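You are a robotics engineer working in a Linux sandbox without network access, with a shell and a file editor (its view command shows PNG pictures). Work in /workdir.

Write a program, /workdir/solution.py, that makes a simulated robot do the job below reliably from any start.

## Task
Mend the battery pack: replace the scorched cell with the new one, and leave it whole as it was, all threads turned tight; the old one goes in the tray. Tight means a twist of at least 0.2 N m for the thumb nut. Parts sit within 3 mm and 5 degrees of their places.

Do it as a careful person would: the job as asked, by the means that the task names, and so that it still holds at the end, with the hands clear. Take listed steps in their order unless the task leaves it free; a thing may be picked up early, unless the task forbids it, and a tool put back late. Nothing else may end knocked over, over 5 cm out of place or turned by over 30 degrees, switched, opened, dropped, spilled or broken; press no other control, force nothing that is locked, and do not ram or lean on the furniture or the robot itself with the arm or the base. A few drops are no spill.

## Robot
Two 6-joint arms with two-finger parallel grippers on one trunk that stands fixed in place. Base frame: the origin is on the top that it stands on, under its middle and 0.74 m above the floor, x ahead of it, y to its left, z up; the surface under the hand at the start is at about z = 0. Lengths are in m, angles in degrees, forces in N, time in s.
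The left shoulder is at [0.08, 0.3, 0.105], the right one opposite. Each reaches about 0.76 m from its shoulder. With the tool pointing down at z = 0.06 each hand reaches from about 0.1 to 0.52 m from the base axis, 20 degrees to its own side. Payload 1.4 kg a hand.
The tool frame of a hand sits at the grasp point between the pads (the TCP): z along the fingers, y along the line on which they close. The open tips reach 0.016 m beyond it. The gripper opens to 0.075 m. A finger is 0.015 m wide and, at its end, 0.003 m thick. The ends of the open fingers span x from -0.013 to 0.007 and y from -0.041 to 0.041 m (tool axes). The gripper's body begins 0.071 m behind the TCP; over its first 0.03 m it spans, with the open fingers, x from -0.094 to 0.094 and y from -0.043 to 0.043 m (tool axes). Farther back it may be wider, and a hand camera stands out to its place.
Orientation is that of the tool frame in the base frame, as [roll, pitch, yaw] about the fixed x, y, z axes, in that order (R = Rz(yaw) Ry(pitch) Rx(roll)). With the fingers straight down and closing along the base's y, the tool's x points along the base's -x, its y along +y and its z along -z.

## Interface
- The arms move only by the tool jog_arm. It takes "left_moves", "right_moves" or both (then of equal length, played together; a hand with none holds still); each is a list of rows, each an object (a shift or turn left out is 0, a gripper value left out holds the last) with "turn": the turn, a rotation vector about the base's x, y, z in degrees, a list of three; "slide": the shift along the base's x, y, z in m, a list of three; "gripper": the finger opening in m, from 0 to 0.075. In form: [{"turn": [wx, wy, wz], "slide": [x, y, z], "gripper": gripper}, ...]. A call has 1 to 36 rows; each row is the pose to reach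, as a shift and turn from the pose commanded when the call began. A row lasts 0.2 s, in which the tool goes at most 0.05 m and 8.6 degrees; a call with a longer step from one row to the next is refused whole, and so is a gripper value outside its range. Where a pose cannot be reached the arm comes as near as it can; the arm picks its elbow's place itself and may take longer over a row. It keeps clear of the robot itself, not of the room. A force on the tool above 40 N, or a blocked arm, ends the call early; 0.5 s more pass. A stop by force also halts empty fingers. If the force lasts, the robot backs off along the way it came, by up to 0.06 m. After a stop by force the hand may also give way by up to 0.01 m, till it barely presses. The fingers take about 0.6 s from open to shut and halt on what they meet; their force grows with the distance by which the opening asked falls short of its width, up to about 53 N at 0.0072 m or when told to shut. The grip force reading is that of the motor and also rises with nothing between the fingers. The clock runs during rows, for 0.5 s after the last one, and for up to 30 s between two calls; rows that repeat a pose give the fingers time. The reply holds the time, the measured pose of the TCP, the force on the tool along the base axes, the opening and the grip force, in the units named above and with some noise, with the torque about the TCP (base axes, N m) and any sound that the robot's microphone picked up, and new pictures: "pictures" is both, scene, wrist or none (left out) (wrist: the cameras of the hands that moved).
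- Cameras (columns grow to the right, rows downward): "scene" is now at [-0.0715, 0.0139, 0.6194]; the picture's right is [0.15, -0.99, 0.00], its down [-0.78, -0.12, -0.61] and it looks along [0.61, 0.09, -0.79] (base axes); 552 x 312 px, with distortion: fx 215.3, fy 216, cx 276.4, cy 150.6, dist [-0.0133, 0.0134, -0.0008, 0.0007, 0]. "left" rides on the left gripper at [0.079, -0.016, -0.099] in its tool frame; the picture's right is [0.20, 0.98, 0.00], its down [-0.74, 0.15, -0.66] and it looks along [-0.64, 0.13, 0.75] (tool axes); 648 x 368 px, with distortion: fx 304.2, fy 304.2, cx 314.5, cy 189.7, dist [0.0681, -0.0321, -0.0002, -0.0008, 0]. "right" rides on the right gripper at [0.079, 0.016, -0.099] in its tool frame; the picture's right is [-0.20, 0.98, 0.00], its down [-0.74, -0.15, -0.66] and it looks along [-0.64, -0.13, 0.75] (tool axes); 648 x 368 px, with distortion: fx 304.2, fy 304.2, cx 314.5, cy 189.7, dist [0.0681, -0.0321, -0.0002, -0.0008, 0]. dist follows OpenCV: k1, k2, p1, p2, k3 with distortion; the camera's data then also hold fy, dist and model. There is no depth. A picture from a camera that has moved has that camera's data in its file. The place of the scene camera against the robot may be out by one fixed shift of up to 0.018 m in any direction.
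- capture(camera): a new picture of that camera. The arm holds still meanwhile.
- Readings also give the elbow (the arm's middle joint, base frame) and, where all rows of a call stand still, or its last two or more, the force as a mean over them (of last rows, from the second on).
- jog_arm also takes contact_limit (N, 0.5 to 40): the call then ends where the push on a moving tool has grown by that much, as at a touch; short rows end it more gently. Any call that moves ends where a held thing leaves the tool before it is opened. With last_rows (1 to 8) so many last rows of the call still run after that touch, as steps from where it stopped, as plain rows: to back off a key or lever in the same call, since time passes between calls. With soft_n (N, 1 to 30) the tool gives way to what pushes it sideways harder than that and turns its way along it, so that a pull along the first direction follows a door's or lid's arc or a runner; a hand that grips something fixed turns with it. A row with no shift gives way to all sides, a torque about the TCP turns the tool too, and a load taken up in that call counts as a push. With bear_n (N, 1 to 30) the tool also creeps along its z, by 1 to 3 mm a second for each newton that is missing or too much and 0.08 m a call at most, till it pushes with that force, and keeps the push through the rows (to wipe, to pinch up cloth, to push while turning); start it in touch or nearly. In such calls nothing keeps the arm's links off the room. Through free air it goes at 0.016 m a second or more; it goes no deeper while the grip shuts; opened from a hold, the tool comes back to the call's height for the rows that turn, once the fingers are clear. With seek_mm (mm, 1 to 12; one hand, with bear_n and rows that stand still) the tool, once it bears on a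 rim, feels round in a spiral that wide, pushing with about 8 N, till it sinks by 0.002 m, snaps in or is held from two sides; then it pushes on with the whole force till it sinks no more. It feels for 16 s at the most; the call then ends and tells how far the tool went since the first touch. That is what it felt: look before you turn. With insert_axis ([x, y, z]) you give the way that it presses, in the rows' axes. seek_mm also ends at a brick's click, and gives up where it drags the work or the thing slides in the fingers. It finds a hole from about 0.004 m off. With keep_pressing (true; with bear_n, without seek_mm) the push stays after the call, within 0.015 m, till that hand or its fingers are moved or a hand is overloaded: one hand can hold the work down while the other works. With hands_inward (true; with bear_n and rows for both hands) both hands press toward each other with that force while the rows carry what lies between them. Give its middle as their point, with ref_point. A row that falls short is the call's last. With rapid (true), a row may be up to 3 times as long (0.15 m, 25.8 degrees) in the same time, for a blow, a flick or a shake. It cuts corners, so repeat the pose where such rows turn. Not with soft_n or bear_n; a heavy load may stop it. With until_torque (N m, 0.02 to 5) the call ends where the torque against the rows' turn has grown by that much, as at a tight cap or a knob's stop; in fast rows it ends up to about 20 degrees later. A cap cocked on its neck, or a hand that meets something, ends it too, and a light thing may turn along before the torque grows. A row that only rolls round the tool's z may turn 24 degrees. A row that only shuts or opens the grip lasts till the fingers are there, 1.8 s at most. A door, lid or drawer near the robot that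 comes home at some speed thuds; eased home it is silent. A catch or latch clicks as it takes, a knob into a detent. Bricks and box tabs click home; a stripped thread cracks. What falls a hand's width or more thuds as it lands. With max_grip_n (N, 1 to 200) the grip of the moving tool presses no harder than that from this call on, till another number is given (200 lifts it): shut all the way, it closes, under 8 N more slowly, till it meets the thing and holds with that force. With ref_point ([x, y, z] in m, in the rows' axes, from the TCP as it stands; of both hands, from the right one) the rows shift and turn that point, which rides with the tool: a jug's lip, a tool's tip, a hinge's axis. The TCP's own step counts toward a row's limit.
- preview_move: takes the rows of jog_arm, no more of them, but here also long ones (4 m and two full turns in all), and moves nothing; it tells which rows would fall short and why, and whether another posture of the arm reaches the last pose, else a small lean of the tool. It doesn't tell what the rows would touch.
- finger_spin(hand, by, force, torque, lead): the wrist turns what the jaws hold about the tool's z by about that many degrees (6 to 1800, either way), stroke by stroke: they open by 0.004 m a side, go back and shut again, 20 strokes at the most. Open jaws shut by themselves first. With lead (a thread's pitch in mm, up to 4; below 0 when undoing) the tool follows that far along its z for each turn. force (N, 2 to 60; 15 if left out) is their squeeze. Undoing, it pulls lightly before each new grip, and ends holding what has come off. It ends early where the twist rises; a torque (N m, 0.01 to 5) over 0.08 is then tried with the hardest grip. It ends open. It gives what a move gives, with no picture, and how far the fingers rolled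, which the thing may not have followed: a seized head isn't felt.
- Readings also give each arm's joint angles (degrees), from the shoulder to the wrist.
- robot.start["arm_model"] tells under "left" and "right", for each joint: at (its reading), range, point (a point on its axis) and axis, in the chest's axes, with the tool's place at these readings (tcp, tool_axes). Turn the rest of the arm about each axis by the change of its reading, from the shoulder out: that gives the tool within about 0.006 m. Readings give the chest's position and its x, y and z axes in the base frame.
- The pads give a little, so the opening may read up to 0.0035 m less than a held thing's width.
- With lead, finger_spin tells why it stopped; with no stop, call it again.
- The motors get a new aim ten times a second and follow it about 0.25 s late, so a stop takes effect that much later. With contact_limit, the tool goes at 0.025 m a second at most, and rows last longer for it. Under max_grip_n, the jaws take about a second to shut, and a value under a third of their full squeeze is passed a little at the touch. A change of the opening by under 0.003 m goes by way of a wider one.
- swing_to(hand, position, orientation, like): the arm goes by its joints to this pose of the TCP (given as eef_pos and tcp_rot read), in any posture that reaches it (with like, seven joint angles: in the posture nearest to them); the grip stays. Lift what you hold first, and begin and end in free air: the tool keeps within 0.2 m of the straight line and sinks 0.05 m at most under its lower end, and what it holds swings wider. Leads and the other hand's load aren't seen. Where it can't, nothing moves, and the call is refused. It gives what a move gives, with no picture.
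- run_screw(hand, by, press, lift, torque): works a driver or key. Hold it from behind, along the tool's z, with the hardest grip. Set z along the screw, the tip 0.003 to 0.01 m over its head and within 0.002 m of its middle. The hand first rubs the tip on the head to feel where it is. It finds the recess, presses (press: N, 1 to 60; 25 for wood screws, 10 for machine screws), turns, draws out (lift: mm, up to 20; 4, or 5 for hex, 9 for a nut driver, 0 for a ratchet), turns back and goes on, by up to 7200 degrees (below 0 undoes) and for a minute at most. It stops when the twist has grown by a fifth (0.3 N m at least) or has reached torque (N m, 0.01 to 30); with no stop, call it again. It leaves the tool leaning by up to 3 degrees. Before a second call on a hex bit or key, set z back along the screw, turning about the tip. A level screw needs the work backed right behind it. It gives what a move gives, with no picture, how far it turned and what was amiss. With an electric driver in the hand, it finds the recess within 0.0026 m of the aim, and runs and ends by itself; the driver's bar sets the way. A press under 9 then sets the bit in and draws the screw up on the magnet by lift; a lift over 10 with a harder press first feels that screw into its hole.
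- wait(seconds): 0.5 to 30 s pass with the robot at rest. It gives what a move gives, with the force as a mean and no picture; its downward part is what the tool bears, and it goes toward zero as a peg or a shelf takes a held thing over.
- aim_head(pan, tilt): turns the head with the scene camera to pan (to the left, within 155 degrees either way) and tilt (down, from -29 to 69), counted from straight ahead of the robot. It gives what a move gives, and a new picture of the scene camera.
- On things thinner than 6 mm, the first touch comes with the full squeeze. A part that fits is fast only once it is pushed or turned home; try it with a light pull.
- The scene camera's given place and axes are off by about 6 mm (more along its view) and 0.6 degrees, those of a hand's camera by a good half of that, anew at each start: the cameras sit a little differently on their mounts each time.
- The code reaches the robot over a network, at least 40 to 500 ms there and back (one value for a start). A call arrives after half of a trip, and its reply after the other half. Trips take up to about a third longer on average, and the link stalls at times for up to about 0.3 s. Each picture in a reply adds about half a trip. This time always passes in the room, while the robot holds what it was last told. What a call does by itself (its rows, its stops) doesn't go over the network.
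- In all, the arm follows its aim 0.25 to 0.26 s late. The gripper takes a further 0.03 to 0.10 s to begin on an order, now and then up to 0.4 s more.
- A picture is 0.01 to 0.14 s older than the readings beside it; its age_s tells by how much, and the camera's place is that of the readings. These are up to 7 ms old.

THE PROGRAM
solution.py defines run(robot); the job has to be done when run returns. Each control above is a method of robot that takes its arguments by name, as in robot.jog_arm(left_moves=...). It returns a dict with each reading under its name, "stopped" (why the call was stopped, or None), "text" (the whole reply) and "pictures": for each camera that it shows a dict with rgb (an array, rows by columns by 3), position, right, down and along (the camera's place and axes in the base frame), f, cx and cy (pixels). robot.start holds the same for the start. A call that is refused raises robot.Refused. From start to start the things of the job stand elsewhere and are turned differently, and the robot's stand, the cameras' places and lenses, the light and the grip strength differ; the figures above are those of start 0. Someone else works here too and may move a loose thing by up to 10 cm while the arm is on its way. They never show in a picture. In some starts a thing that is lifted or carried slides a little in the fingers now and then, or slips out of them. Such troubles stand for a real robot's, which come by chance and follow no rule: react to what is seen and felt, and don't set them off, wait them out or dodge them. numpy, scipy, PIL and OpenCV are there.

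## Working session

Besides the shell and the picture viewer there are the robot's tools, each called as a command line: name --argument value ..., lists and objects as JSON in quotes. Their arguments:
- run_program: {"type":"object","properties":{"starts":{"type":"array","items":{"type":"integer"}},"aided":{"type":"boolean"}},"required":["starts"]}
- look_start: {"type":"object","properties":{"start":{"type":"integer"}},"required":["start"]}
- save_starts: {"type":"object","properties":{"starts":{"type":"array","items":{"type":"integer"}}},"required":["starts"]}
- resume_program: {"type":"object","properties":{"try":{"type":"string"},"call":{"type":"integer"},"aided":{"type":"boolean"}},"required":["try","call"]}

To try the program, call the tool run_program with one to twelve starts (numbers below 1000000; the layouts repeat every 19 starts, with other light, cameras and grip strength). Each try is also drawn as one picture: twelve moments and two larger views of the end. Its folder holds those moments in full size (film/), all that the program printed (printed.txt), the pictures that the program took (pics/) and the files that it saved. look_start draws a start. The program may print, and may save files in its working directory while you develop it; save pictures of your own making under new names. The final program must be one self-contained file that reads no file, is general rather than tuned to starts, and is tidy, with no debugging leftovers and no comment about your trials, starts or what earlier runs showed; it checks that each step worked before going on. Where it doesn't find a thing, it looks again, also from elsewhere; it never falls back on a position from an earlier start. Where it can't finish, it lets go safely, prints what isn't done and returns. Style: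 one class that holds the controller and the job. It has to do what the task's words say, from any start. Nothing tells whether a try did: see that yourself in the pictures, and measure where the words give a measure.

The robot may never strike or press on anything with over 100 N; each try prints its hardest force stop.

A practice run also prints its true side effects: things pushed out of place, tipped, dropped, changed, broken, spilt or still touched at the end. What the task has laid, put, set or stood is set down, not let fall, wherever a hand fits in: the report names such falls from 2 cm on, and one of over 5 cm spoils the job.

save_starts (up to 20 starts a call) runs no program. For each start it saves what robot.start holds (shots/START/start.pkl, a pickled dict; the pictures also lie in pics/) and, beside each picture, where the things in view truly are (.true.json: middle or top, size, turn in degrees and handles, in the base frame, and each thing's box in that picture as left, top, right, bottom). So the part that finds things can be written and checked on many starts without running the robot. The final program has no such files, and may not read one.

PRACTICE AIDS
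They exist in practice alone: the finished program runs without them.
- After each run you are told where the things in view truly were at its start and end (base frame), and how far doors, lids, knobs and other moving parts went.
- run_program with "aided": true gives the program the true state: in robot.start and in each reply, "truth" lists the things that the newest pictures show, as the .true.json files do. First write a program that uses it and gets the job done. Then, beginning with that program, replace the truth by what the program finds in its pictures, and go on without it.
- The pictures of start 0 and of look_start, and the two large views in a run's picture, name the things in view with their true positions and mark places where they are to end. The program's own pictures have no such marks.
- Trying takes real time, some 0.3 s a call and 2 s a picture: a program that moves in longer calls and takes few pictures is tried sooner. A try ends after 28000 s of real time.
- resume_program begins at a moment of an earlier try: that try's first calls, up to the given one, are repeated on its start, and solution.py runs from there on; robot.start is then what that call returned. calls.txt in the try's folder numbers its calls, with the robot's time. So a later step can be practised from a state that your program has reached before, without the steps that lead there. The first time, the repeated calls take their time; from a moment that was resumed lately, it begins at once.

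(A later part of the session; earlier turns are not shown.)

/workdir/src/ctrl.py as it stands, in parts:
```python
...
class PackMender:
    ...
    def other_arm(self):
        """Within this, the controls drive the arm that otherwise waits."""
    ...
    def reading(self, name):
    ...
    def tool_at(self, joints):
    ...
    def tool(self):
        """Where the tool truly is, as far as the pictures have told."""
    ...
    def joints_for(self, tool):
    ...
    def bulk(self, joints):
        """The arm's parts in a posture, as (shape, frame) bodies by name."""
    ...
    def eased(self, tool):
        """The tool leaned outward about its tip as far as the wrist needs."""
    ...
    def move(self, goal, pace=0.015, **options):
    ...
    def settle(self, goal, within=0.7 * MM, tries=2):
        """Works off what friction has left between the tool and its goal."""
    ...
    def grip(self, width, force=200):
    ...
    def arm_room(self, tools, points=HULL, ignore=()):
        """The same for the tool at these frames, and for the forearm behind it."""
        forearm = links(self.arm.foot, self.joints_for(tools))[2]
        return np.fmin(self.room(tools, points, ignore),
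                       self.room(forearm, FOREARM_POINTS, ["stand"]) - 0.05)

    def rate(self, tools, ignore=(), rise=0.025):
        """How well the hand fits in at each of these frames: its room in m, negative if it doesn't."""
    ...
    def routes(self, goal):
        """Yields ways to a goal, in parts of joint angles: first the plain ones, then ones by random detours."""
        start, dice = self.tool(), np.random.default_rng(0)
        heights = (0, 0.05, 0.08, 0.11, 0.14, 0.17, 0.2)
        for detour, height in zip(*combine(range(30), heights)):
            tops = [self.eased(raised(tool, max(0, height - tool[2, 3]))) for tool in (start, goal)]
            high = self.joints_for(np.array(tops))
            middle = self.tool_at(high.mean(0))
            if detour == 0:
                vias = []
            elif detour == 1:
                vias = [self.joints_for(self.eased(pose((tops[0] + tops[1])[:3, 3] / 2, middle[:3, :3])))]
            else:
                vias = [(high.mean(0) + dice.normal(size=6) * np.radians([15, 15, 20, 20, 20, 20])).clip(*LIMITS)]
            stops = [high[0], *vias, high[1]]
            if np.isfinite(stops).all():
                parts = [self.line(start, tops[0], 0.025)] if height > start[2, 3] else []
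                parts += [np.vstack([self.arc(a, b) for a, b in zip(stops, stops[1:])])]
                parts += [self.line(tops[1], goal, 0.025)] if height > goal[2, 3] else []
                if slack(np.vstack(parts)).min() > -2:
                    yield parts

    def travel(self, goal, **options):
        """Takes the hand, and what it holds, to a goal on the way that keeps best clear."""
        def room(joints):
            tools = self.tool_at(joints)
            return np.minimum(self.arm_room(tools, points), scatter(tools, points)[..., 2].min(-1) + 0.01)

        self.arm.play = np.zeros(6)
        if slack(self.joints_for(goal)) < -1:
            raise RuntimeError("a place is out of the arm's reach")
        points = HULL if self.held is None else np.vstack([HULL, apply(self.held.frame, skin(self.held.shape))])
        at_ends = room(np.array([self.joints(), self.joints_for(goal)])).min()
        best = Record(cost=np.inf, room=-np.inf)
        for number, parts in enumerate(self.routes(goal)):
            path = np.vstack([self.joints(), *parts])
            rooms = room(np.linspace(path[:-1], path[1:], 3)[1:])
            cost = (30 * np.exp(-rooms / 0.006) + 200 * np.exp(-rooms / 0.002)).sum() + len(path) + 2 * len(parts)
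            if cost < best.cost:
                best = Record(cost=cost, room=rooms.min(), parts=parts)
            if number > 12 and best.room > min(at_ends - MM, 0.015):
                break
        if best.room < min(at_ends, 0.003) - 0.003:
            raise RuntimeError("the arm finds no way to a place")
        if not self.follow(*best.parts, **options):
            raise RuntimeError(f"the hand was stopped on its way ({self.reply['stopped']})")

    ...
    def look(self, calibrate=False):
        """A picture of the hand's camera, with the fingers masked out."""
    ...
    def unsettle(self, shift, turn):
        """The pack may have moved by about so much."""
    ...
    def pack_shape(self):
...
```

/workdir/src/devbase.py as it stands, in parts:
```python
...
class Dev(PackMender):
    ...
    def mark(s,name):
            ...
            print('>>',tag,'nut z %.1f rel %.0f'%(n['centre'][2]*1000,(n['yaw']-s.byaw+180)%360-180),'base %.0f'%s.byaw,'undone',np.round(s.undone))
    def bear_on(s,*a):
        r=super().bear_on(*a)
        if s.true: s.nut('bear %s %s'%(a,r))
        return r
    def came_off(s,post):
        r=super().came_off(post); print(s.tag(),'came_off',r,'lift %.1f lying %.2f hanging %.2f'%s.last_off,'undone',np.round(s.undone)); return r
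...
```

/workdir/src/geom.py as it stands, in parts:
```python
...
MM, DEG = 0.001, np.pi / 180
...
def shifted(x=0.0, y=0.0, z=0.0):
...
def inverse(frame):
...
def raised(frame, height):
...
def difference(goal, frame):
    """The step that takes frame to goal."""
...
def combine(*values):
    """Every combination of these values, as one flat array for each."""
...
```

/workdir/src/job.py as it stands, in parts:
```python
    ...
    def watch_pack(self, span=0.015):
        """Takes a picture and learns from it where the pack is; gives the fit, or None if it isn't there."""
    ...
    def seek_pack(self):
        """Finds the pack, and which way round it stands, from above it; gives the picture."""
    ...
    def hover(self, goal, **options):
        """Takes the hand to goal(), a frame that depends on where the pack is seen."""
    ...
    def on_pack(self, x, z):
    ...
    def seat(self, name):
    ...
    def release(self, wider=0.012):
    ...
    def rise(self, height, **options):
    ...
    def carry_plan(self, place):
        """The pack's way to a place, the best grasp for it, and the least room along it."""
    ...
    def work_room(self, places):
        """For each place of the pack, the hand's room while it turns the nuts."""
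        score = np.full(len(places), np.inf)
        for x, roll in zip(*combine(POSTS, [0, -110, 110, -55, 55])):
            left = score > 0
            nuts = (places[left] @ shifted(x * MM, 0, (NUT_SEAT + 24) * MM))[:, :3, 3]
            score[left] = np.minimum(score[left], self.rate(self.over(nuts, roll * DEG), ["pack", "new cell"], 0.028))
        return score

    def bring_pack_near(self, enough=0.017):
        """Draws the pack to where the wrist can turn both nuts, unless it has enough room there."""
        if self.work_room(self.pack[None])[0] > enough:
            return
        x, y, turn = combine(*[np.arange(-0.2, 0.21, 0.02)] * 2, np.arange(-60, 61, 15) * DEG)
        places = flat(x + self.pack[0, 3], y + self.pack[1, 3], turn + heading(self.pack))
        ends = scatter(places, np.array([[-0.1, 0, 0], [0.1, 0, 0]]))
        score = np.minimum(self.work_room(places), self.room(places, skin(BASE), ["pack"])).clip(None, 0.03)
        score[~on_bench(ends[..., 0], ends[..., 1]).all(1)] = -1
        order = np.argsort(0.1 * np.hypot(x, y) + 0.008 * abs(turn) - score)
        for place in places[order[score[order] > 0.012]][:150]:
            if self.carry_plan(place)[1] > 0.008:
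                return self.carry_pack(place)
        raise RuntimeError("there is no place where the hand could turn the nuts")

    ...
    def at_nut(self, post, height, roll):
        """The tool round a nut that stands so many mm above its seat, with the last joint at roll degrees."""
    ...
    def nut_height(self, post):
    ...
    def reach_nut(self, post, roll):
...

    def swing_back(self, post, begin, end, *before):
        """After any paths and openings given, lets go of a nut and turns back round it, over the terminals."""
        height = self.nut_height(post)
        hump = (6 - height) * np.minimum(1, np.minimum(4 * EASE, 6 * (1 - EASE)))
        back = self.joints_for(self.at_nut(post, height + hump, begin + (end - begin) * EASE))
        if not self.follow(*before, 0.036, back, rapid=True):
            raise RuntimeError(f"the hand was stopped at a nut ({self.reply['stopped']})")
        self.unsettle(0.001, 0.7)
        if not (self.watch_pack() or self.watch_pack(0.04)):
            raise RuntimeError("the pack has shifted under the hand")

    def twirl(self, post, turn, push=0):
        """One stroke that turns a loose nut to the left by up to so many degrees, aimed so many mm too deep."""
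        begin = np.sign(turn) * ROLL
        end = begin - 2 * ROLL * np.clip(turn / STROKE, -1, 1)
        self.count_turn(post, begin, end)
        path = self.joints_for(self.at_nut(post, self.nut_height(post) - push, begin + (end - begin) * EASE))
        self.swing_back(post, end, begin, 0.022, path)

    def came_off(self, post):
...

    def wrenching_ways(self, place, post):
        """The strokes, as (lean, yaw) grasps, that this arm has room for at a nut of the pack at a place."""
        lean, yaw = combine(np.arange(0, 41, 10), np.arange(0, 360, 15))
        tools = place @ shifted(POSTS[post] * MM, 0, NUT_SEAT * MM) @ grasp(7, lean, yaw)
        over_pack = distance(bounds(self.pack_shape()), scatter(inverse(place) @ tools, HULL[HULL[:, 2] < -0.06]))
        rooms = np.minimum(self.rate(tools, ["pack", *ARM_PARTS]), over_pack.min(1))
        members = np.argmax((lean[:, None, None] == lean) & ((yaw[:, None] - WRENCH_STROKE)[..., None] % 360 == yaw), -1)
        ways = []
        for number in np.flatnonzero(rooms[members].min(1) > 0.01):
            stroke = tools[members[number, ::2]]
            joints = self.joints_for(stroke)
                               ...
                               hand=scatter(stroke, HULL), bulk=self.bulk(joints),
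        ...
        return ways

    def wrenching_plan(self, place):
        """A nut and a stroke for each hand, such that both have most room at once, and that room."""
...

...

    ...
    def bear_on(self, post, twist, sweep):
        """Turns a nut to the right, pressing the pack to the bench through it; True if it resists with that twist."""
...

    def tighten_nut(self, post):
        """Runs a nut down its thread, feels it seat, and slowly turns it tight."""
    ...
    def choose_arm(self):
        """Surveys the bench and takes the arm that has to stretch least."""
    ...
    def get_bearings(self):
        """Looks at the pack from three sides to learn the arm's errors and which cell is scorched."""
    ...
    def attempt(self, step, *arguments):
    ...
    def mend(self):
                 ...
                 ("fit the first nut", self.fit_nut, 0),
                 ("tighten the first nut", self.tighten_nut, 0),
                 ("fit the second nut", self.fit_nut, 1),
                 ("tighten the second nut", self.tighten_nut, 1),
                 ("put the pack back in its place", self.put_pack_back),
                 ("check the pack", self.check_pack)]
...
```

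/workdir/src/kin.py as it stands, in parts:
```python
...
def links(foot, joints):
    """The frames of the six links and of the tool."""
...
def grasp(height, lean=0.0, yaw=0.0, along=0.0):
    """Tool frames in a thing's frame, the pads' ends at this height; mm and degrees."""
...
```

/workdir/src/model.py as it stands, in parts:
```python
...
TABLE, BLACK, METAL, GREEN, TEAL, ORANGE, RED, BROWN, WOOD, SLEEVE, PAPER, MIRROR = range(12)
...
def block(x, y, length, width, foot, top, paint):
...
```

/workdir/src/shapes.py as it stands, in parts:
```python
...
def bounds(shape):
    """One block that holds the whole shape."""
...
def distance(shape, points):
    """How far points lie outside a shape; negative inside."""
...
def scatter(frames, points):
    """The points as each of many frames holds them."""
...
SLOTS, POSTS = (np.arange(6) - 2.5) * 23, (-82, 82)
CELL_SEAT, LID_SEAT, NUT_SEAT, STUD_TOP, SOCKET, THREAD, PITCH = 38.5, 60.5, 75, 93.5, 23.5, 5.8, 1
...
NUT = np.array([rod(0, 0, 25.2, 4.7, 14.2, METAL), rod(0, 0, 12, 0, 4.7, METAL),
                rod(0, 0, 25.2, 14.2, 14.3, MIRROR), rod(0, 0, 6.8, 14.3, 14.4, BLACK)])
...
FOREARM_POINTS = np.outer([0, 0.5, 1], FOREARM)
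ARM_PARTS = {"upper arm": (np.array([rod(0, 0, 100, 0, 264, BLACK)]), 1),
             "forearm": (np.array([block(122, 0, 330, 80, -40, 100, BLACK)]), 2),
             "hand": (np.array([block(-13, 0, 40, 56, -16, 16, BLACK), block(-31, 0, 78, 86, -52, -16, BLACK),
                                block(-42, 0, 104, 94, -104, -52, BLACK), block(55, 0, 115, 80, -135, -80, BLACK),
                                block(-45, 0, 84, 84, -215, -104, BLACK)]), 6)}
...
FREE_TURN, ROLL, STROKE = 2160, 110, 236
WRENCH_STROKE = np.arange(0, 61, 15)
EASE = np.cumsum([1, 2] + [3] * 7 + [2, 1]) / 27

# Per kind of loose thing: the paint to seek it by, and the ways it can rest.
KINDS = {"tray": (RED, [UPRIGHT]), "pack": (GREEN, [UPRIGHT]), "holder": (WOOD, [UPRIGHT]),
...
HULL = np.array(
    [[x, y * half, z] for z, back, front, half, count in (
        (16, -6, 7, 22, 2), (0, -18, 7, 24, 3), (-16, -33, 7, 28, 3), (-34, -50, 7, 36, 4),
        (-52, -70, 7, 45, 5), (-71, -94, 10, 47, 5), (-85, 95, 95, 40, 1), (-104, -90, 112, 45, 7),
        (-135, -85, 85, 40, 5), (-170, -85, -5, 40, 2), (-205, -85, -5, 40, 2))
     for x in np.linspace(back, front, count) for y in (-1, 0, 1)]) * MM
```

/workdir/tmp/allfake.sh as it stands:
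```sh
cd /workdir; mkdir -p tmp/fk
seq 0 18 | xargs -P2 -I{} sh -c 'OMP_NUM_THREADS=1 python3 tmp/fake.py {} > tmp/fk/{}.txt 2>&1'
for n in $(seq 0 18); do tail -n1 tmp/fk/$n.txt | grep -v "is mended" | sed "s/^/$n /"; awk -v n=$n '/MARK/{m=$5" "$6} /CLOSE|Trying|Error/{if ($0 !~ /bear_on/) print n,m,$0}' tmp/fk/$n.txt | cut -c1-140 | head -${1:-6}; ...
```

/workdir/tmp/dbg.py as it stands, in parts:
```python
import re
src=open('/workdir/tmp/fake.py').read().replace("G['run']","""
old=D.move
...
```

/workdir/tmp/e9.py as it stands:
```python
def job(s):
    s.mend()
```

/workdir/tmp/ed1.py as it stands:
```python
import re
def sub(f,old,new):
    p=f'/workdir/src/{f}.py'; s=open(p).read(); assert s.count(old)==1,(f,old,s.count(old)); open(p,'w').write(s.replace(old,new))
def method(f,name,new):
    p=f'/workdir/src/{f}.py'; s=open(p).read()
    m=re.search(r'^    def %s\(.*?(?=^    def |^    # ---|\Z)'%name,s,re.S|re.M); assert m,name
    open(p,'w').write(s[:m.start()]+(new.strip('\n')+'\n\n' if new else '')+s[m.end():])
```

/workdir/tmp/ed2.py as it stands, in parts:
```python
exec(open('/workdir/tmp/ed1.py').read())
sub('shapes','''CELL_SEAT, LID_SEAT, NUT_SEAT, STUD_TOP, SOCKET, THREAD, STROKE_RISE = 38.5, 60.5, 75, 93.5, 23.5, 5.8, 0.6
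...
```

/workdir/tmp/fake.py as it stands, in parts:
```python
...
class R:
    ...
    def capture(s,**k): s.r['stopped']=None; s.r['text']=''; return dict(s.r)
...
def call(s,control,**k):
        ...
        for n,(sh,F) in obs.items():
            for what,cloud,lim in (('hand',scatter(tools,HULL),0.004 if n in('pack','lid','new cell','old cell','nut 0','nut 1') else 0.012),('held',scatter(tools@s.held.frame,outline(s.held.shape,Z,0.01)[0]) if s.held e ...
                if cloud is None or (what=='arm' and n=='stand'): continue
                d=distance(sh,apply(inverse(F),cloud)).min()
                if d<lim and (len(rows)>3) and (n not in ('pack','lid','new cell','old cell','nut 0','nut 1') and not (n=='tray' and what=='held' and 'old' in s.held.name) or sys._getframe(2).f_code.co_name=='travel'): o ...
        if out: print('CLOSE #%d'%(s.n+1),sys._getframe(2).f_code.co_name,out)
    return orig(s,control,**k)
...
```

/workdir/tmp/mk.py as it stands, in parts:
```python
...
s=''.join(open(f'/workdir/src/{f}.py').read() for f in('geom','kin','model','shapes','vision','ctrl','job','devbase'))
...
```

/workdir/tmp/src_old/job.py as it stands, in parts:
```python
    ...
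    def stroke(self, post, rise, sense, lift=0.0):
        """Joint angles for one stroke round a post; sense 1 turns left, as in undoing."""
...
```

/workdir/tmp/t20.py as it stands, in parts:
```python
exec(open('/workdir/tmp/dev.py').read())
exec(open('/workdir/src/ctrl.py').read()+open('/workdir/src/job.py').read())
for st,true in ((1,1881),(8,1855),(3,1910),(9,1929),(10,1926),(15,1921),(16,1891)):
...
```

```bash
cd /workdir; python3 - <<'E'
exec(open('/workdir/tmp/ed1.py').read())
method('job','wrenching_ways','''
    def strokes_at(self, place, post):
        """The tightening strokes that this arm has room for at a nut of the pack at a place."""
        leans, yaws = combine(np.arange(0, 41, 10), np.arange(0, 360, 15))
        tools = place @ shifted(POSTS[post] * MM, 0, NUT_SEAT * MM) @ grasp(NUT_HOLD, leans, yaws)
        over_pack = distance(bounds(self.pack_shape()), scatter(inverse(place) @ tools, HULL[HULL[:, 2] < -0.06]))
        rooms = np.minimum(self.rate(tools, ["pack", *ARM_PARTS]), over_pack.min(1))
        strokes = []
        for lean, yaw in zip(leans, yaws):
            passed = (leans == lean) & ((yaw - yaws) % 360 <= TIGHT_STROKE)
            if rooms[passed].min() > 0.01:
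                joints = self.joints_for(tools[passed])
                strokes.append(Record(post=post, lean=lean, yaw=yaw, room=rooms[passed].min(), bulk=self.bulk(joints),
                                      hand=scatter(tools[passed], HULL).reshape(-1, 3),
                                      forearm=scatter(links(self.arm.foot, joints)[2], FOREARM_POINTS).reshape(-1, 3)))
        return strokes
''')
method('job','wrenching_plan','''
    def tightening_plan(self, place):
        """A stroke for this arm and one for the other, a nut each, that leave both hands room; None if there are none."""
        def apart(points, stroke):
            return min(distance(shape, scatter(inverse(frames), points)).min() for shape, frames in stroke.bulk.values())

        def worth(own, others, between=np.inf):
            return min(own.room, others.room, between, 0.03) - 1e-4 * (1.5 * own.lean + others.lean)

        pairs, best, plan = [], 0.005, None
        for post in (0, 1):
            strokes = self.strokes_at(place, post)
            with self.other_arm():
                pairs += product(strokes, self.strokes_at(place, 1 - post))
        for own, others in pairs:
            if worth(own, others) > best:
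                score = worth(own, others, min(apart(own.hand, others) - 0.015, apart(own.forearm, others) - 0.065))
                best, plan = (score, (own, others)) if score > best else (best, plan)
        return plan
''')
method('job','bear_on','''
    def on_stroke(self, stroke, turn=0, height=0):
        """The tool so many degrees into a tightening stroke, and so many mm above it."""
        nut = self.pack @ shifted(POSTS[stroke.post] * MM, 0, NUT_SEAT * MM)
        return nut @ grasp(NUT_HOLD + height, stroke.lean, stroke.yaw - turn)

    def grip_nut(self, stroke, force):
        self.settle(self.on_stroke(stroke), MM)
        if abs(self.grip(0, force) + 0.0015 - 2 * NUT[0, 2]) > 0.004:
            raise RuntimeError(f"the fingers missed the nut {stroke.post}")

    def wrench(self, stroke, twist):
        """Turns a nut to the right till it resists with that twist, and then holds it lightly."""
        for _ in range(14):
            self.grip_nut(stroke, 200)
            path = self.joints_for(self.on_stroke(stroke, np.linspace(0, TIGHT_STROKE, 11)[1:]))
            resists = not self.follow(path, until_torque=twist)
            if resists and "torque" not in self.reply["stopped"]:
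                raise RuntimeError(f"the hand was stopped at a nut ({self.reply['stopped']})")
            across = (inverse(self.on_stroke(stroke)) @ self.tool())[:3, 1] @ self.on_stroke(stroke)[:3, :3].T
            turn = np.arcsin(np.cross(across, self.on_stroke(stroke)[:3, 1])[2]) / DEG
            self.swing_back(self.on_stroke(stroke, turn * (1 - EASE), 5 * HUMP))
            if resists:
                return self.grip_nut(stroke, 6)
        raise RuntimeError(f"the nut {stroke.post} doesn't get tight")
''')
sub('job','''            across = (inverse(self.on_stroke(stroke)) @ self.tool())[:3, 1] @ self.on_stroke(stroke)[:3, :3].T
            turn = np.arcsin(np.cross(across, self.on_stroke(stroke)[:3, 1])[2]) / DEG
''','''            turn = difference(self.on_stroke(stroke), self.tool())[5] / DEG
''')
method('job','swing_back','''
    def swing_back(self, way, *before):
        """After any paths and openings given, lets go of a nut and turns back round it by way of these tool frames."""
        if not self.follow(*before, 0.036, self.joints_for(way), rapid=True):
            raise RuntimeError(f"the hand was stopped at a nut ({self.reply['stopped']})")
        self.unsettle(0.001, 0.7)
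        if not (self.watch_pack() or self.watch_pack(0.04)):
            raise RuntimeError("the pack has shifted under the hand")
''')
sub('job','''        path = self.joints_for(self.at_nut(post, self.nut_height(post) - push, begin + (end - begin) * EASE))
        self.swing_back(post, end, begin, 0.022, path)
''','''        height = self.nut_height(post)
        path = self.joints_for(self.at_nut(post, height - push, begin + (end - begin) * EASE))
        self.swing_back(self.at_nut(post, height + (6 - height) * HUMP, end + (begin - end) * EASE), 0.022, path)
''')
method('job','tighten_nut','''
    def run_nut_down(self, post):
        """Turns a nut down its thread to just above its seat."""
        if self.undone[post] > 100:
            self.reach_nut(post, -ROLL)
            while self.undone[post] > 100:
                self.twirl(post, 50 - self.undone[post], push=3 * (self.undone[post] > FREE_TURN - 400))
            self.rise(0.02)

    def tighten_nuts(self):
        """Each hand takes a nut; in turn one holds the pack by it while the other seats and then tightens its own."""
        self.bring_pack_near(0.005)
        own, others = self.tightening_plan(self.pack)
        self.hover(lambda: self.on_stroke(own, 0, 22), grip=0.034)
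        with self.other_arm():
            self.travel(self.eased(self.on_stroke(others, TIGHT_STROKE / 2, 30) @ shifted(z=-0.05)), grip=0.075)
            self.look(calibrate=True)
            self.unsettle(0.01, 3)
            if not self.watch_pack(0.04):
                self.seek_pack()
            for turn in (TIGHT_STROKE, 0):
                self.hover(lambda: self.on_stroke(others, turn, 22), grip=0.034)
            self.move(self.on_stroke(others))
            self.grip_nut(others, 6)
        self.unsettle(0.01, 3)
        self.hover(lambda: self.on_stroke(own, 0, 22))
        self.move(self.on_stroke(own))
        for twist in TWISTS:
            self.wrench(own, twist)
            with self.other_arm():
                self.wrench(others, twist)
        self.free_hands()

    def free_hands(self):
        """Lets go with both hands, lifts them, and takes the other arm back to where it waits."""
        self.release(0.01)
        self.rise(0.025)
        with self.other_arm():
            if np.abs(self.joints() - self.arm.rest).max() > 5 * DEG:
                self.release(0.01)
                self.move(self.eased(raised(self.tool(), 0.025)))
                self.travel(self.tool_at(self.arm.rest - self.arm.play))
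''')
sub('shapes','WRENCH_STROKE = np.arange(0, 61, 15)\n','TIGHT_STROKE, NUT_HOLD, TWISTS = 60, 7, (0.12, 0.3)\n')
sub('shapes','''[2, 1]) / 27
''','''[2, 1]) / 27
HUMP = np.minimum(1, np.minimum(4 * EASE, 6 * (1 - EASE)))
''')
sub('job','''                 ("tighten the first nut", self.tighten_nut, 0),
                 ("fit the second nut", self.fit_nut, 1),
                 ("tighten the second nut", self.tighten_nut, 1),
''','''                 ("run the first nut down", self.run_nut_down, 0),
                 ("fit the second nut", self.fit_nut, 1),
                 ("run the second nut down", self.run_nut_down, 1),
                 ("tighten both nuts", self.tighten_nuts),
''')
sub('job','''        """For each place of the pack, the hand's room while it turns the nuts."""
        score = np.full(len(places), np.inf)
''','''        """For each place of the pack, the hand's room while it turns the nuts, and the other arm's reach to spare."""
        ends = scatter(places, np.outer(POSTS, X) * MM) - self.other.foot
        score = 0.58 - np.hypot(ends[..., 0], ends[..., 1]).min(1)
''')
sub('job','''        if self.work_room(self.pack[None])[0] > enough:''','''        if self.work_room(self.pack[None])[0] > enough and self.tightening_plan(self.pack):''')
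sub('job','''            if self.carry_plan(place)[1] > 0.008:''','''            if self.carry_plan(place)[1] > 0.008 and self.tightening_plan(place):''')
sub('ctrl','heights = (0, 0.05, 0.08, 0.11, 0.14, 0.17, 0.2)','heights = (0, 0.05, 0.08, 0.11, 0.14, 0.17, 0.2, 0.26, 0.33)')
sub('ctrl','if number > 12 and','if number > 16 and')
sub('devbase','''    def bear_on(s,*a):
        r=super().bear_on(*a)
        if s.true: s.nut('bear %s %s'%(a,r))
        return r
''','''    def tightening_plan(s,place):
        r=super().tightening_plan(place); print('plan',r and [(w.post,w.lean,w.yaw,round(w.room*1000)) for w in r]); return r
    def follow(s,*a,**k):
        r=super().follow(*a,**k)
        if k.get('until_torque',0)>0.1:
            print('>>',s.arm.side,'guard',k['until_torque'],'stop',not r,'T',s.reading('ft_torque'),'F',s.reading('contact_force'),'other T',s.reply[s.other.side+'_ft_torque'],'F',s.reply[s.other.side+'_contact_force'],'gap',s.reading('finger_gap'),s.reply[s.other.side+'_finger_gap'])
            if s.true and getattr(s,'probe',0): s.nuts('loaded')
        return r
    def nuts(s,tag):
        T={}
        for cam in ('scene',s.arm.side):
            for t in s.robot.capture(camera=cam).get('truth',[]):
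                if 'nut' in t['name']: T[int(np.argmin([np.linalg.norm(s.on_pack(x,83)-t['centre']) for x in POSTS]))]=t
                if 'base' in t['name'] or 'board' in t['name'] and 'b' not in T: T['b']=t
            s.n+=1
        if 'b' in T: b=T['b']; print('>>   ',tag,'rel',['%.0f'%((T[k]['yaw']-b['yaw']+180)%360-180) if k in T else '?' for k in(0,1)],'pack',np.round(np.array(b['centre'])*1000),'yaw %.1f tilt %.1f'%(b['yaw'],b['tilt']))
''')
E
python3 tmp/mk.py tmp/e9.py; sed -i 's/bear_on/wrench|swing_back|settle|grip_nut/' tmp/allfake.sh; bash tmp/allfake.sh 8; grep -h "^plan" tmp/fk/{?,??}.txt | uniq | head -40
```

```text
1 Stopped, as there is no place where the hand could turn the nuts. Not done: tighten both nuts, put the pack back in its place, check the pack.
1 tighten_nuts  Trying again: there is no place where the hand could turn the nuts
1 tighten_nuts  Trying again: there is no place where the hand could turn the nuts
1 tighten_nuts  Trying again: there is no place where the hand could turn the nuts
1 tighten_nuts  Trying again: there is no place where the hand could turn the nuts
5 tighten_nuts  CLOSE #236 follow ['hand-leaflet 12']
8 tighten_nuts  CLOSE #202 follow ['hand-stand 10']
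8 tighten_nuts  CLOSE #203 follow ['hand-stand 10']
8 tighten_nuts  CLOSE #213 follow ['hand-stand 8']
8 tighten_nuts  CLOSE #214 follow ['hand-stand 11']
8 tighten_nuts  CLOSE #221 follow ['hand-stand 8']
8 tighten_nuts  CLOSE #222 follow ['hand-stand 11']
9 tighten_nuts  CLOSE #203 follow ['hand-forearm 5', 'hand-upper arm 9']
9 tighten_nuts  CLOSE #227 follow ['hand-forearm 9']
9 tighten_nuts  CLOSE #228 follow ['hand-forearm 11']
11 take_nut_off 0 CLOSE #32 follow ['hand-stand 12']
11 take_nut_off 0 CLOSE #34 follow ['hand-stand 12']
11 take_nut_off 0 CLOSE #36 follow ['hand-stand 12']
11 take_nut_off 0 CLOSE #38 follow ['hand-stand 12']
11 take_nut_off 0 CLOSE #40 follow ['hand-stand 12']
11 take_nut_off 0 CLOSE #42 follow ['hand-stand 12']
11 take_nut_off 0 CLOSE #44 follow ['hand-stand 12']
11 take_nut_off 0 CLOSE #46 follow ['hand-stand 12']
plan [(0, np.int64(0), np.int64(120), 40), (1, np.int64(40), np.int64(225), 40)]
plan [(0, np.int64(0), np.int64(120), 40), (1, np.int64(30), np.int64(195), 16)]
plan [(0, np.int64(30), np.int64(75), 40), (1, np.int64(10), np.int64(300), 16)]
plan [(0, np.int64(40), np.int64(75), 31), (1, np.int64(0), np.int64(300), 34)]
plan None
plan [(1, np.int64(0), np.int64(120), 40), (0, np.int64(40), np.int64(75), 10)]
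plan [(1, np.int64(30), np.int64(135), 40), (0, np.int64(40), np.int64(75), 40)]
plan [(1, np.int64(30), np.int64(135), 40), (0, np.int64(40), np.int64(75), 33)]
plan None
plan [(1, np.int64(0), np.int64(120), 27), (0, np.int64(40), np.int64(15), 12)]
plan [(1, np.int64(0), np.int64(120), 27), (0, np.int64(40), np.int64(0), 40)]
plan [(1, np.int64(0), np.int64(120), 20), (0, np.int64(40), np.int64(30), 14)]
plan [(1, np.int64(10), np.int64(120), 40), (0, np.int64(40), np.int64(45), 40)]
plan [(1, np.int64(10), np.int64(120), 40), (0, np.int64(40), np.int64(45), 39)]
plan [(0, np.int64(40), np.int64(75), 40), (1, np.int64(10), np.int64(300), 30)]
plan [(0, np.int64(40), np.int64(75), 32), (1, np.int64(10), np.int64(300), 30)]
plan [(0, np.int64(30), np.int64(75), 40), (1, np.int64(30), np.int64(210), 20)]
plan [(1, np.int64(0), np.int64(120), 20), (0, np.int64(40), np.int64(30), 14)]
plan [(1, np.int64(10), np.int64(120), 40), (0, np.int64(40), np.int64(45), 40)]
plan [(1, np.int64(10), np.int64(120), 40), (0, np.int64(40), np.int64(45), 29)]
plan None
plan [(1, np.int64(0), np.int64(120), 22), (0, np.int64(40), np.int64(30), 17)]
plan [(1, np.int64(10), np.int64(120), 40), (0, np.int64(40), np.int64(45), 40)]
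plan [(1, np.int64(10), np.int64(120), 40), (0, np.int64(40), np.int64(45), 32)]
plan [(0, np.int64(0), np.int64(120), 40), (1, np.int64(40), np.int64(240), 40)]
plan [(0, np.int64(40), np.int64(75), 40), (1, np.int64(10), np.int64(300), 40)]
plan [(0, np.int64(0), np.int64(120), 40), (1, np.int64(30), np.int64(225), 11)]
plan None
plan [(1, np.int64(10), np.int64(120), 27), (0, np.int64(40), np.int64(330), 16)]
plan [(1, np.int64(10), np.int64(120), 27), (0, np.int64(40), np.int64(330), 40)]
plan [(1, np.int64(10), np.int64(120), 27), (0, np.int64(40), np.int64(330), 30)]
plan [(1, np.int64(0), np.int64(120), 40), (0, np.int64(40), np.int64(330), 11)]
plan [(1, np.int64(0), np.int64(120), 40), (0, np.int64(40), np.int64(0), 40)]
plan [(1, np.int64(10), np.int64(120), 36), (0, np.int64(40), np.int64(330), 21)]
plan [(1, np.int64(10), np.int64(120), 36), (0, np.int64(40), np.int64(330), 36)]
plan [(1, np.int64(10), np.int64(120), 36), (0, np.int64(40), np.int64(330), 40)]
plan [(0, np.int64(0), np.int64(120), 40), (1, np.int64(40), np.int64(225), 31)]
plan [(0, np.int64(0), np.int64(120), 40), (1, np.int64(40), np.int64(225), 40)]
plan [(0, np.int64(0), np.int64(120), 40), (1, np.int64(30), np.int64(165), 16)]
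plan [(1, np.int64(10), np.int64(120), 40), (0, np.int64(40), np.int64(45), 26)]
```

```bash
cd /workdir; python3 - <<'E'
exec(open('/workdir/tmp/ed1.py').read())
sub('ctrl','FOREARM_POINTS, ["stand"])','FOREARM_POINTS, ["stand", *ignore])')
sub('devbase','(w.post,w.lean,w.yaw,round(w.room*1000))','(w.post,int(w.lean),int(w.yaw),round(w.room*1000))')
s=open('/workdir/tmp/fake.py').read()
s=s.replace("0.004 if n in('pack','lid','new cell','old cell','nut 0','nut 1') else 0.012)","0.004 if n in('pack','lid','new cell','old cell','nut 0','nut 1') else 0.025 if n in ARM_PARTS else 0.011)").replace("sys._getframe(2).f_code.co_name","sys._getframe(3).f_code.co_name").replace("print('CLOSE #%d'%(s.n+1),","print('CLOSE #%d'%(s.n+1),s.arm.side,")
open('/workdir/tmp/fake.py','w').write(s)
E
python3 tmp/mk.py tmp/e9.py; sed -i 's/wrench|swing_back|settle|grip_nut/xxxx/' tmp/allfake.sh; bash tmp/allfake.sh 5; for n in $(seq 0 18); do echo $n $(grep -h "^plan" tmp/fk/$n.txt | tail -1) $(grep -c "MARK" tmp/fk/$n.txt) $(tail -n2 tmp/fk/$n.txt | head -1 | cut -c1-20); done
```

```text
0 run_nut_down 1 CLOSE #179 left travel ['hand-pack 1']
0 tighten_nuts  CLOSE #202 right travel ['hand-pack -0']
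0 tighten_nuts  CLOSE #203 right travel ['hand-pack -0']
1 run_nut_down 1 CLOSE #179 left travel ['hand-pack 2']
1 tighten_nuts  CLOSE #200 left travel ['hand-pack -0']
1 tighten_nuts  CLOSE #207 left travel ['hand-pack -0']
2 run_nut_down 0 CLOSE #144 right travel ['hand-pack 2']
2 run_nut_down 1 CLOSE #178 right travel ['hand-pack 2']
3 run_nut_down 1 CLOSE #180 right travel ['hand-pack 2']
3 tighten_nuts  CLOSE #203 left travel ['hand-forearm 21']
3 tighten_nuts  CLOSE #204 left travel ['hand-forearm 22']
3 tighten_nuts  CLOSE #229 left travel ['hand-forearm 24']
4 run_nut_down 1 CLOSE #179 right travel ['hand-pack 1']
5 run_nut_down 1 CLOSE #187 left travel ['hand-pack 1']
5 tighten_nuts  CLOSE #208 left travel ['hand-pack -0']
5 tighten_nuts  CLOSE #214 left travel ['hand-pack -0']
6 run_nut_down 1 CLOSE #180 right travel ['hand-pack 1']
6 tighten_nuts  CLOSE #203 left travel ['hand-pack -0']
7 run_nut_down 1 CLOSE #178 right travel ['hand-pack 1']
8 tighten_nuts  CLOSE #200 left travel ['hand-pack 0']
8 tighten_nuts  CLOSE #206 left travel ['hand-pack 1']
9 run_nut_down 1 CLOSE #178 right travel ['hand-pack 1']
9 tighten_nuts  CLOSE #202 left travel ['hand-forearm 21']
9 tighten_nuts  CLOSE #203 left travel ['hand-forearm 5']
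9 tighten_nuts  CLOSE #228 left travel ['hand-forearm 17']
10 run_nut_down 1 CLOSE #166 right travel ['hand-pack 2']
10 tighten_nuts  CLOSE #189 left travel ['hand-pack 0', 'hand-forearm 24']
10 tighten_nuts  CLOSE #190 left travel ['hand-pack 1', 'hand-forearm 21']
11 take_nut_off 0 CLOSE #50 right take_nut_off ['hand-stand 9']
11 run_nut_down 0 CLOSE #163 right swing_back ['hand-stand 10']
11 run_nut_down 1 CLOSE #176 right travel ['hand-pack 2']
11 tighten_nuts  CLOSE #199 left travel ['hand-forearm 24']
11 tighten_nuts  CLOSE #200 left travel ['hand-forearm 20']
12 run_nut_down 1 CLOSE #184 left travel ['hand-pack 1']
12 tighten_nuts  CLOSE #208 right travel ['hand-pack -0']
12 tighten_nuts  CLOSE #209 right travel ['hand-pack 0']
13 run_nut_down 0 CLOSE #149 right travel ['hand-pack 1']
13 run_nut_down 1 CLOSE #182 right travel ['hand-pack 1']
14 run_nut_down 1 CLOSE #179 right travel ['hand-pack 1']
14 tighten_nuts  CLOSE #202 left travel ['hand-pack -0']
15 run_nut_down 1 CLOSE #171 right travel ['hand-pack 2']
15 tighten_nuts  CLOSE #194 left travel ['hand-forearm 24']
15 tighten_nuts  CLOSE #195 left travel ['hand-pack 3', 'hand-forearm 24']
16 run_nut_down 0 CLOSE #135 right travel ['hand-pack 2']
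16 run_nut_down 1 CLOSE #167 right travel ['hand-pack 3']
16 tighten_nuts  CLOSE #191 left travel ['hand-pack 1']
17 run_nut_down 0 CLOSE #151 right travel ['hand-pack 2']
17 run_nut_down 1 CLOSE #184 right travel ['hand-pack 3']
17 tighten_nuts  CLOSE #204 right travel ['hand-pack 2']
17 tighten_nuts  CLOSE #206 left travel ['hand-pack 4']
17 tighten_nuts  CLOSE #210 right travel ['hand-pack 2']
18 run_nut_down 1 CLOSE #186 left travel ['hand-pack 1']
18 tighten_nuts  CLOSE #207 left travel ['hand-pack 3']
18 tighten_nuts  CLOSE #213 left travel ['hand-pack 3']
0 plan [(0, 0, 120, 40), (1, 40, 225, 40)] 16 #238 t=765 r=23 trav
1 plan [(0, 40, 75, 31), (1, 0, 300, 34)] 16 #231 t=745 r=18 trav
2 plan [(1, 30, 135, 40), (0, 40, 75, 36)] 16 #236 t=738 r=16 trav
3 plan [(1, 0, 120, 37), (0, 40, 0, 40)] 16 #239 t=756 r=16 trav
4 plan [(1, 10, 120, 40), (0, 40, 45, 39)] 16 #238 t=760 r=16 trav
5 plan [(0, 40, 75, 40), (1, 10, 300, 30)] 16 #246 t=780 r=25 trav
6 plan [(1, 10, 120, 40), (0, 40, 45, 29)] 16 #239 t=765 r=21 trav
7 plan [(1, 10, 120, 40), (0, 40, 45, 34)] 16 #237 t=754 r=19 trav
8 plan [(0, 40, 75, 40), (1, 10, 300, 40)] 16 #238 t=762 r=20 trav
9 plan [(1, 10, 120, 30), (0, 40, 330, 40)] 16 #238 t=755 r=18 trav
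10 plan [(1, 0, 120, 40), (0, 40, 0, 40)] 16 #216 t=702 r=18 trav
11 plan [(1, 10, 120, 36), (0, 40, 330, 40)] 16 #236 t=751 r=16 trav
12 plan [(0, 0, 120, 40), (1, 40, 225, 40)] 16 #244 t=775 r=22 trav
13 plan [(1, 10, 120, 40), (0, 40, 45, 33)] 16 #241 t=774 r=18 trav
14 plan [(1, 10, 120, 40), (0, 40, 45, 40)] 16 #238 t=761 r=16 trav
15 plan [(1, 0, 120, 40), (0, 40, 0, 40)] 16 #221 t=728 r=14 trav
16 plan [(1, 10, 120, 40), (0, 40, 45, 38)] 16 #217 t=709 r=17 trav
17 plan [(1, 20, 255, 20), (0, 40, 90, 33)] 16 #242 t=770 r=23 trav
18 plan [(0, 40, 60, 40), (1, 0, 120, 39)] 16 #245 t=783 r=24 trav
```

```bash
cd /workdir; python3 - <<'E'
exec(open('/workdir/tmp/ed1.py').read())
sub('shapes','np.array([block(122, 0, 330, 80, -40, 100, BLACK)])','np.array([block(0, 0, 100, 100, -45, 100, BLACK), block(145, 0, 290, 80, 15, 100, BLACK)])')
s=open('/workdir/src/job.py').read()
s=s.replace('self.on_stroke(own, 0, 22)','self.on_stroke(own, 0, 28)').replace('self.on_stroke(others, turn, 22)','self.on_stroke(others, turn, 28)').replace('TIGHT_STROKE / 2, 30)','TIGHT_STROKE / 2, 35)')
open('/workdir/src/job.py','w').write(s)
E
cat > tmp/e12.py <<'E'
TWISTS=(0.12,0.3,0.45)
def job(s):
    s.choose_arm(); s.get_bearings(); s.attempt(s.bring_pack_near); s.mark('near')
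    for post in (0,1):
        s.reach_nut(post,ROLL); s.twirl(post,120+80*post); s.rise(0.02)
    s.probe=1; s.mark('loose')
    w=s.wrench
    def wrench(*a):
        w(*a)
        if s.true: s.nuts('held')
    s.wrench=wrench
    try: s.tighten_nuts()
    finally: del s.wrench
    if s.true: s.nuts('end')
E
python3 tmp/mk.py tmp/e12.py; for n in 9 1; do python3 tmp/fake.py $n | grep -E "CLOSE|Error|plan"; done
```

```text
plan [(1, 10, 120, 30), (0, 40, 330, 34)]
plan [(1, 10, 120, 30), (0, 40, 330, 34)]
plan [(1, 10, 120, 30), (0, 40, 330, 34)]
CLOSE #25 left travel ['hand-forearm 14']
CLOSE #57 left move ['hand-forearm 24']
CLOSE #58 left travel ['hand-forearm 16']
plan [(0, 40, 75, 31), (1, 0, 300, 34)]
plan [(0, 40, 75, 31), (1, 0, 300, 34)]
plan [(0, 40, 75, 31), (1, 0, 300, 34)]
```

run_program --starts '[16,1,9,0]' --aided true

```text
start 16: the program ran to its end; ended at 200 s after 75 calls; force stops 0; side effects: pack nut0 is still touched; pack nut1 is still touched; picture: runs/021_start16/film.png
truly, at the start (base frame, m): pack base middle [0.293, -0.233, 0.047], turned -94.0 degrees; cell middle [0.297, -0.176, 0.038], turned -94.0 degrees; cell middle [0.295, -0.199, 0.038], turned -94.0 degrees; cell middle [0.294, -0.222, 0.038], turned -94.0 degrees; cell middle [0.427, -0.178, 0.033], turned 152.0 degrees; cell middle [0.291, -0.268, 0.038], turned -94.0 degrees; cell middle [0.289, -0.291, 0.038], turned -94.0 degrees; cell spacer middle [0.293, -0.233, 0.067], turned -94.0 degrees; contact board middle [0.293, -0.233, 0.081], turned -94.0 degrees; thumb nut middle [0.299, -0.151, 0.083], turned -94.0 degrees; thumb nut middle [0.288, -0.315, 0.083], turned -94.0 degrees; scorched cell middle [0.292, -0.245, 0.038],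 turned -94.0 degrees; pack scrap top [0.339, 0.057, 0.004], turned -45.0 degrees; tray middle [0.339, 0.057, 0.018], turned -45.0 degrees; cell holder middle [0.205, 0.007, 0.012], turned -45.0 degrees; leaflet middle [0.703, -0.17, 0.133], turned -53.0 degrees
truly, at the end (base frame, m): pack base middle [0.275, -0.232, 0.047], turned -104.0 degrees; cell middle [0.289, -0.176, 0.039], turned -104.0 degrees; cell middle [0.284, -0.199, 0.039], turned -104.0 degrees; cell middle [0.278, -0.221, 0.038], turned -104.0 degrees; cell middle [0.427, -0.178, 0.033], turned 152.0 degrees; cell middle [0.267, -0.265, 0.038], turned -104.0 degrees; cell middle [0.261, -0.288, 0.038], turned -104.0 degrees; cell spacer middle [0.275, -0.232, 0.067], turned -104.0 degrees; contact board middle [0.275, -0.232, 0.081], turned -104.0 degrees; thumb nut middle [0.296, -0.153, 0.084], turned 25.0 degrees; thumb nut middle [0.255, -0.311, 0.083], turned -129.0 degrees; scorched cell middle [0.272, -0.243, 0.038], turned -104.0 degrees; pack scrap top [0.339, 0.057, 0.004], turned -45.0 degrees; cell holder middle [0.205, 0.007, 0.012], turned -45.0 degrees; tray middle [0.339, 0.057, 0.018], turned -45.0 degrees; leaflet middle [0.703, -0.17, 0.133], turned -53.0 degrees
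    raise RuntimeError(f"the fingers missed the nut {stroke.post}") | RuntimeError: the fingers missed the nut 1

start 1: the program ran to its end; ended at 79 s after 24 calls; force stops 1, the hardest at 40 N; side effects: none; picture: runs/021_start1/film.png
truly, at the start (base frame, m): pack base middle [0.251, 0.069, 0.047], turned -133.0 degrees; cell middle [0.395, 0.194, 0.033], turned -62.0 degrees; cell spacer middle [0.251, 0.069, 0.067], turned -133.0 degrees; contact board middle [0.251, 0.069, 0.081], turned -133.0 degrees; thumb nut middle [0.306, 0.129, 0.083], turned -133.0 degrees; thumb nut middle [0.195, 0.008, 0.083], turned -133.0 degrees; pack scrap top [0.552, 0.297, 0.004], turned -135.0 degrees; tray middle [0.552, 0.297, 0.018], turned -135.0 degrees; cell holder middle [0.502, 0.431, 0.012], turned -135.0 degrees; leaflet middle [0.369, -0.055, 0.133], turned -140.0 degrees
truly, at the end (base frame, m): pack base middle [0.251, 0.068, 0.047], turned -132.0 degrees; cell middle [0.29, 0.111, 0.039], turned -132.0 degrees; cell middle [0.274, 0.094, 0.039], turned -132.0 degrees; cell middle [0.259, 0.077, 0.039], turned -132.0 degrees; cell middle [0.395, 0.194, 0.033], turned -62.0 degrees; cell middle [0.228, 0.043, 0.039], turned -132.0 degrees; cell middle [0.212, 0.026, 0.039], turned -132.0 degrees; cell spacer middle [0.251, 0.069, 0.067], turned -132.0 degrees; contact board middle [0.251, 0.069, 0.081], turned -132.0 degrees; thumb nut middle [0.306, 0.129, 0.084], turned -18.0 degrees; thumb nut middle [0.196, 0.008, 0.084], turned 67.0 degrees; scorched cell middle [0.243, 0.06, 0.039], turned -132.0 degrees; leaflet middle [0.369, -0.055, 0.133], turned -140.0 degrees; tray middle [0.552, 0.297, 0.018], turned -135.0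 degrees; cell holder middle [0.502, 0.431, 0.012], turned -135.0 degrees
    raise RuntimeError(f"the hand was stopped on its way ({self.reply[ | RuntimeError: the hand was stopped on its way (stopped in row 9 (right

start 9: the program ran to its end; ended at 334 s after 142 calls; force stops 0; side effects: pack nut0 is still touched; pack nut1 is still touched; picture: runs/021_start9/film.png
truly, at the start (base frame, m): pack base middle [0.378, -0.263, 0.047], turned -3.0 degrees; cell middle [0.123, -0.15, 0.033], turned -90.0 degrees; cell spacer middle [0.378, -0.263, 0.067], turned -3.0 degrees; contact board middle [0.378, -0.263, 0.081], turned -3.0 degrees; thumb nut middle [0.296, -0.259, 0.083], turned -3.0 degrees; thumb nut middle [0.46, -0.266, 0.083], turned -3.0 degrees; pack scrap top [0.313, -0.016, 0.004], turned 155.0 degrees; tray middle [0.313, -0.016, 0.018], turned 155.0 degrees; cell holder middle [0.134, 0.007, 0.012], turned -45.0 degrees; leaflet middle [0.641, -0.023, 0.133], turned -48.0 degrees
truly, at the end (base frame, m): pack base middle [0.324, -0.258, 0.047], turned -39.0 degrees; cell middle [0.28, -0.222, 0.038], turned -41.0 degrees; cell middle [0.297, -0.236, 0.038], turned -41.0 degrees; cell middle [0.316, -0.25, 0.038], turned -40.0 degrees; cell middle [0.123, -0.15, 0.033], turned -90.0 degrees; cell middle [0.351, -0.279, 0.038], turned -39.0 degrees; cell middle [0.369, -0.293, 0.038], turned -39.0 degrees; cell spacer middle [0.325, -0.257, 0.067], turned -39.0 degrees; contact board middle [0.324, -0.257, 0.081], turned -39.0 degrees; thumb nut middle [0.26, -0.206, 0.083], turned -34.0 degrees; thumb nut middle [0.388, -0.309, 0.083], turned -130.0 degrees; scorched cell middle [0.333, -0.265, 0.038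], turned -39.0 degrees; pack scrap top [0.313, -0.016, 0.004], turned 155.0 degrees; tray middle [0.313, -0.016, 0.018], turned 155.0 degrees; cell holder middle [0.134, 0.007, 0.012], turned -45.0 degrees; leaflet middle [0.641, -0.023, 0.133], turned -48.0 degrees
    raise RuntimeError(f"the fingers missed the nut {stroke.post}") | RuntimeError: the fingers missed the nut 0

start 0: the program ran to its end; ended at 377 s after 166 calls; force stops 0; side effects: pack nut0 is still touched; pack nut1 is still touched; picture: runs/021_start0/film.png
truly, at the start (base frame, m): pack base middle [0.35, -0.027, 0.047], turned -120.0 degrees; cell middle [0.367, 0.002, 0.038], turned -120.0 degrees; cell middle [0.355, -0.017, 0.038], turned -120.0 degrees; cell middle [0.472, 0.365, 0.033], turned -21.0 degrees; cell middle [0.332, -0.057, 0.038], turned -120.0 degrees; cell middle [0.321, -0.077, 0.038], turned -120.0 degrees; cell spacer middle [0.35, -0.027, 0.067], turned -120.0 degrees; contact board middle [0.35, -0.027, 0.081], turned -120.0 degrees; thumb nut middle [0.391, 0.044, 0.083], turned -120.0 degrees; thumb nut middle [0.309, -0.098, 0.083], turned -120.0 degrees; scorched cell middle [0.344, -0.037, 0.038], turned -120.0 degrees; pack scrap top [0.415, 0.207, 0.004], turned 18.0 degrees; tray middle [0.415, 0.207, 0.018], turned 18.0 degrees; cell holder middle [0.573, 0.361, 0.012], turned -135.0 degrees; leaflet middle [0.574, -0.082, 0.133], turned -143.0 degrees
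truly, at the end (base frame, m): pack base middle [0.288, 0.05, 0.047], turned -166.0 degrees; cell middle [0.343, 0.064, 0.038], turned -166.0 degrees; cell middle [0.321, 0.058, 0.038], turned -166.0 degrees; cell middle [0.299, 0.053, 0.038], turned -166.0 degrees; cell middle [0.472, 0.365, 0.033], turned -21.0 degrees; cell middle [0.254, 0.042, 0.038], turned -167.0 degrees; cell middle [0.232, 0.036, 0.038], turned -166.0 degrees; cell spacer middle [0.288, 0.05, 0.067], turned -166.0 degrees; contact board middle [0.288, 0.05, 0.081], turned -166.0 degrees; thumb nut middle [0.367, 0.069, 0.083], turned 76.0 degrees; thumb nut middle [0.208, 0.03, 0.083], turned 163.0 degrees; scorched cell middle [0.276, 0.047, 0.038], turned -166.0 degrees; pack scrap top [0.415, 0.207, 0.004], turned 18.0 degrees; tray middle [0.415, 0.207, 0.018], turned 18.0 degrees; leaflet middle [0.574, -0.082, 0.133], turned -143.0 degrees; cell holder middle [0.573, 0.361, 0.012], turned -135.0 degrees
    raise RuntimeError(f"the fingers missed the nut {stroke.post}") | RuntimeError: the fingers missed the nut 1
```

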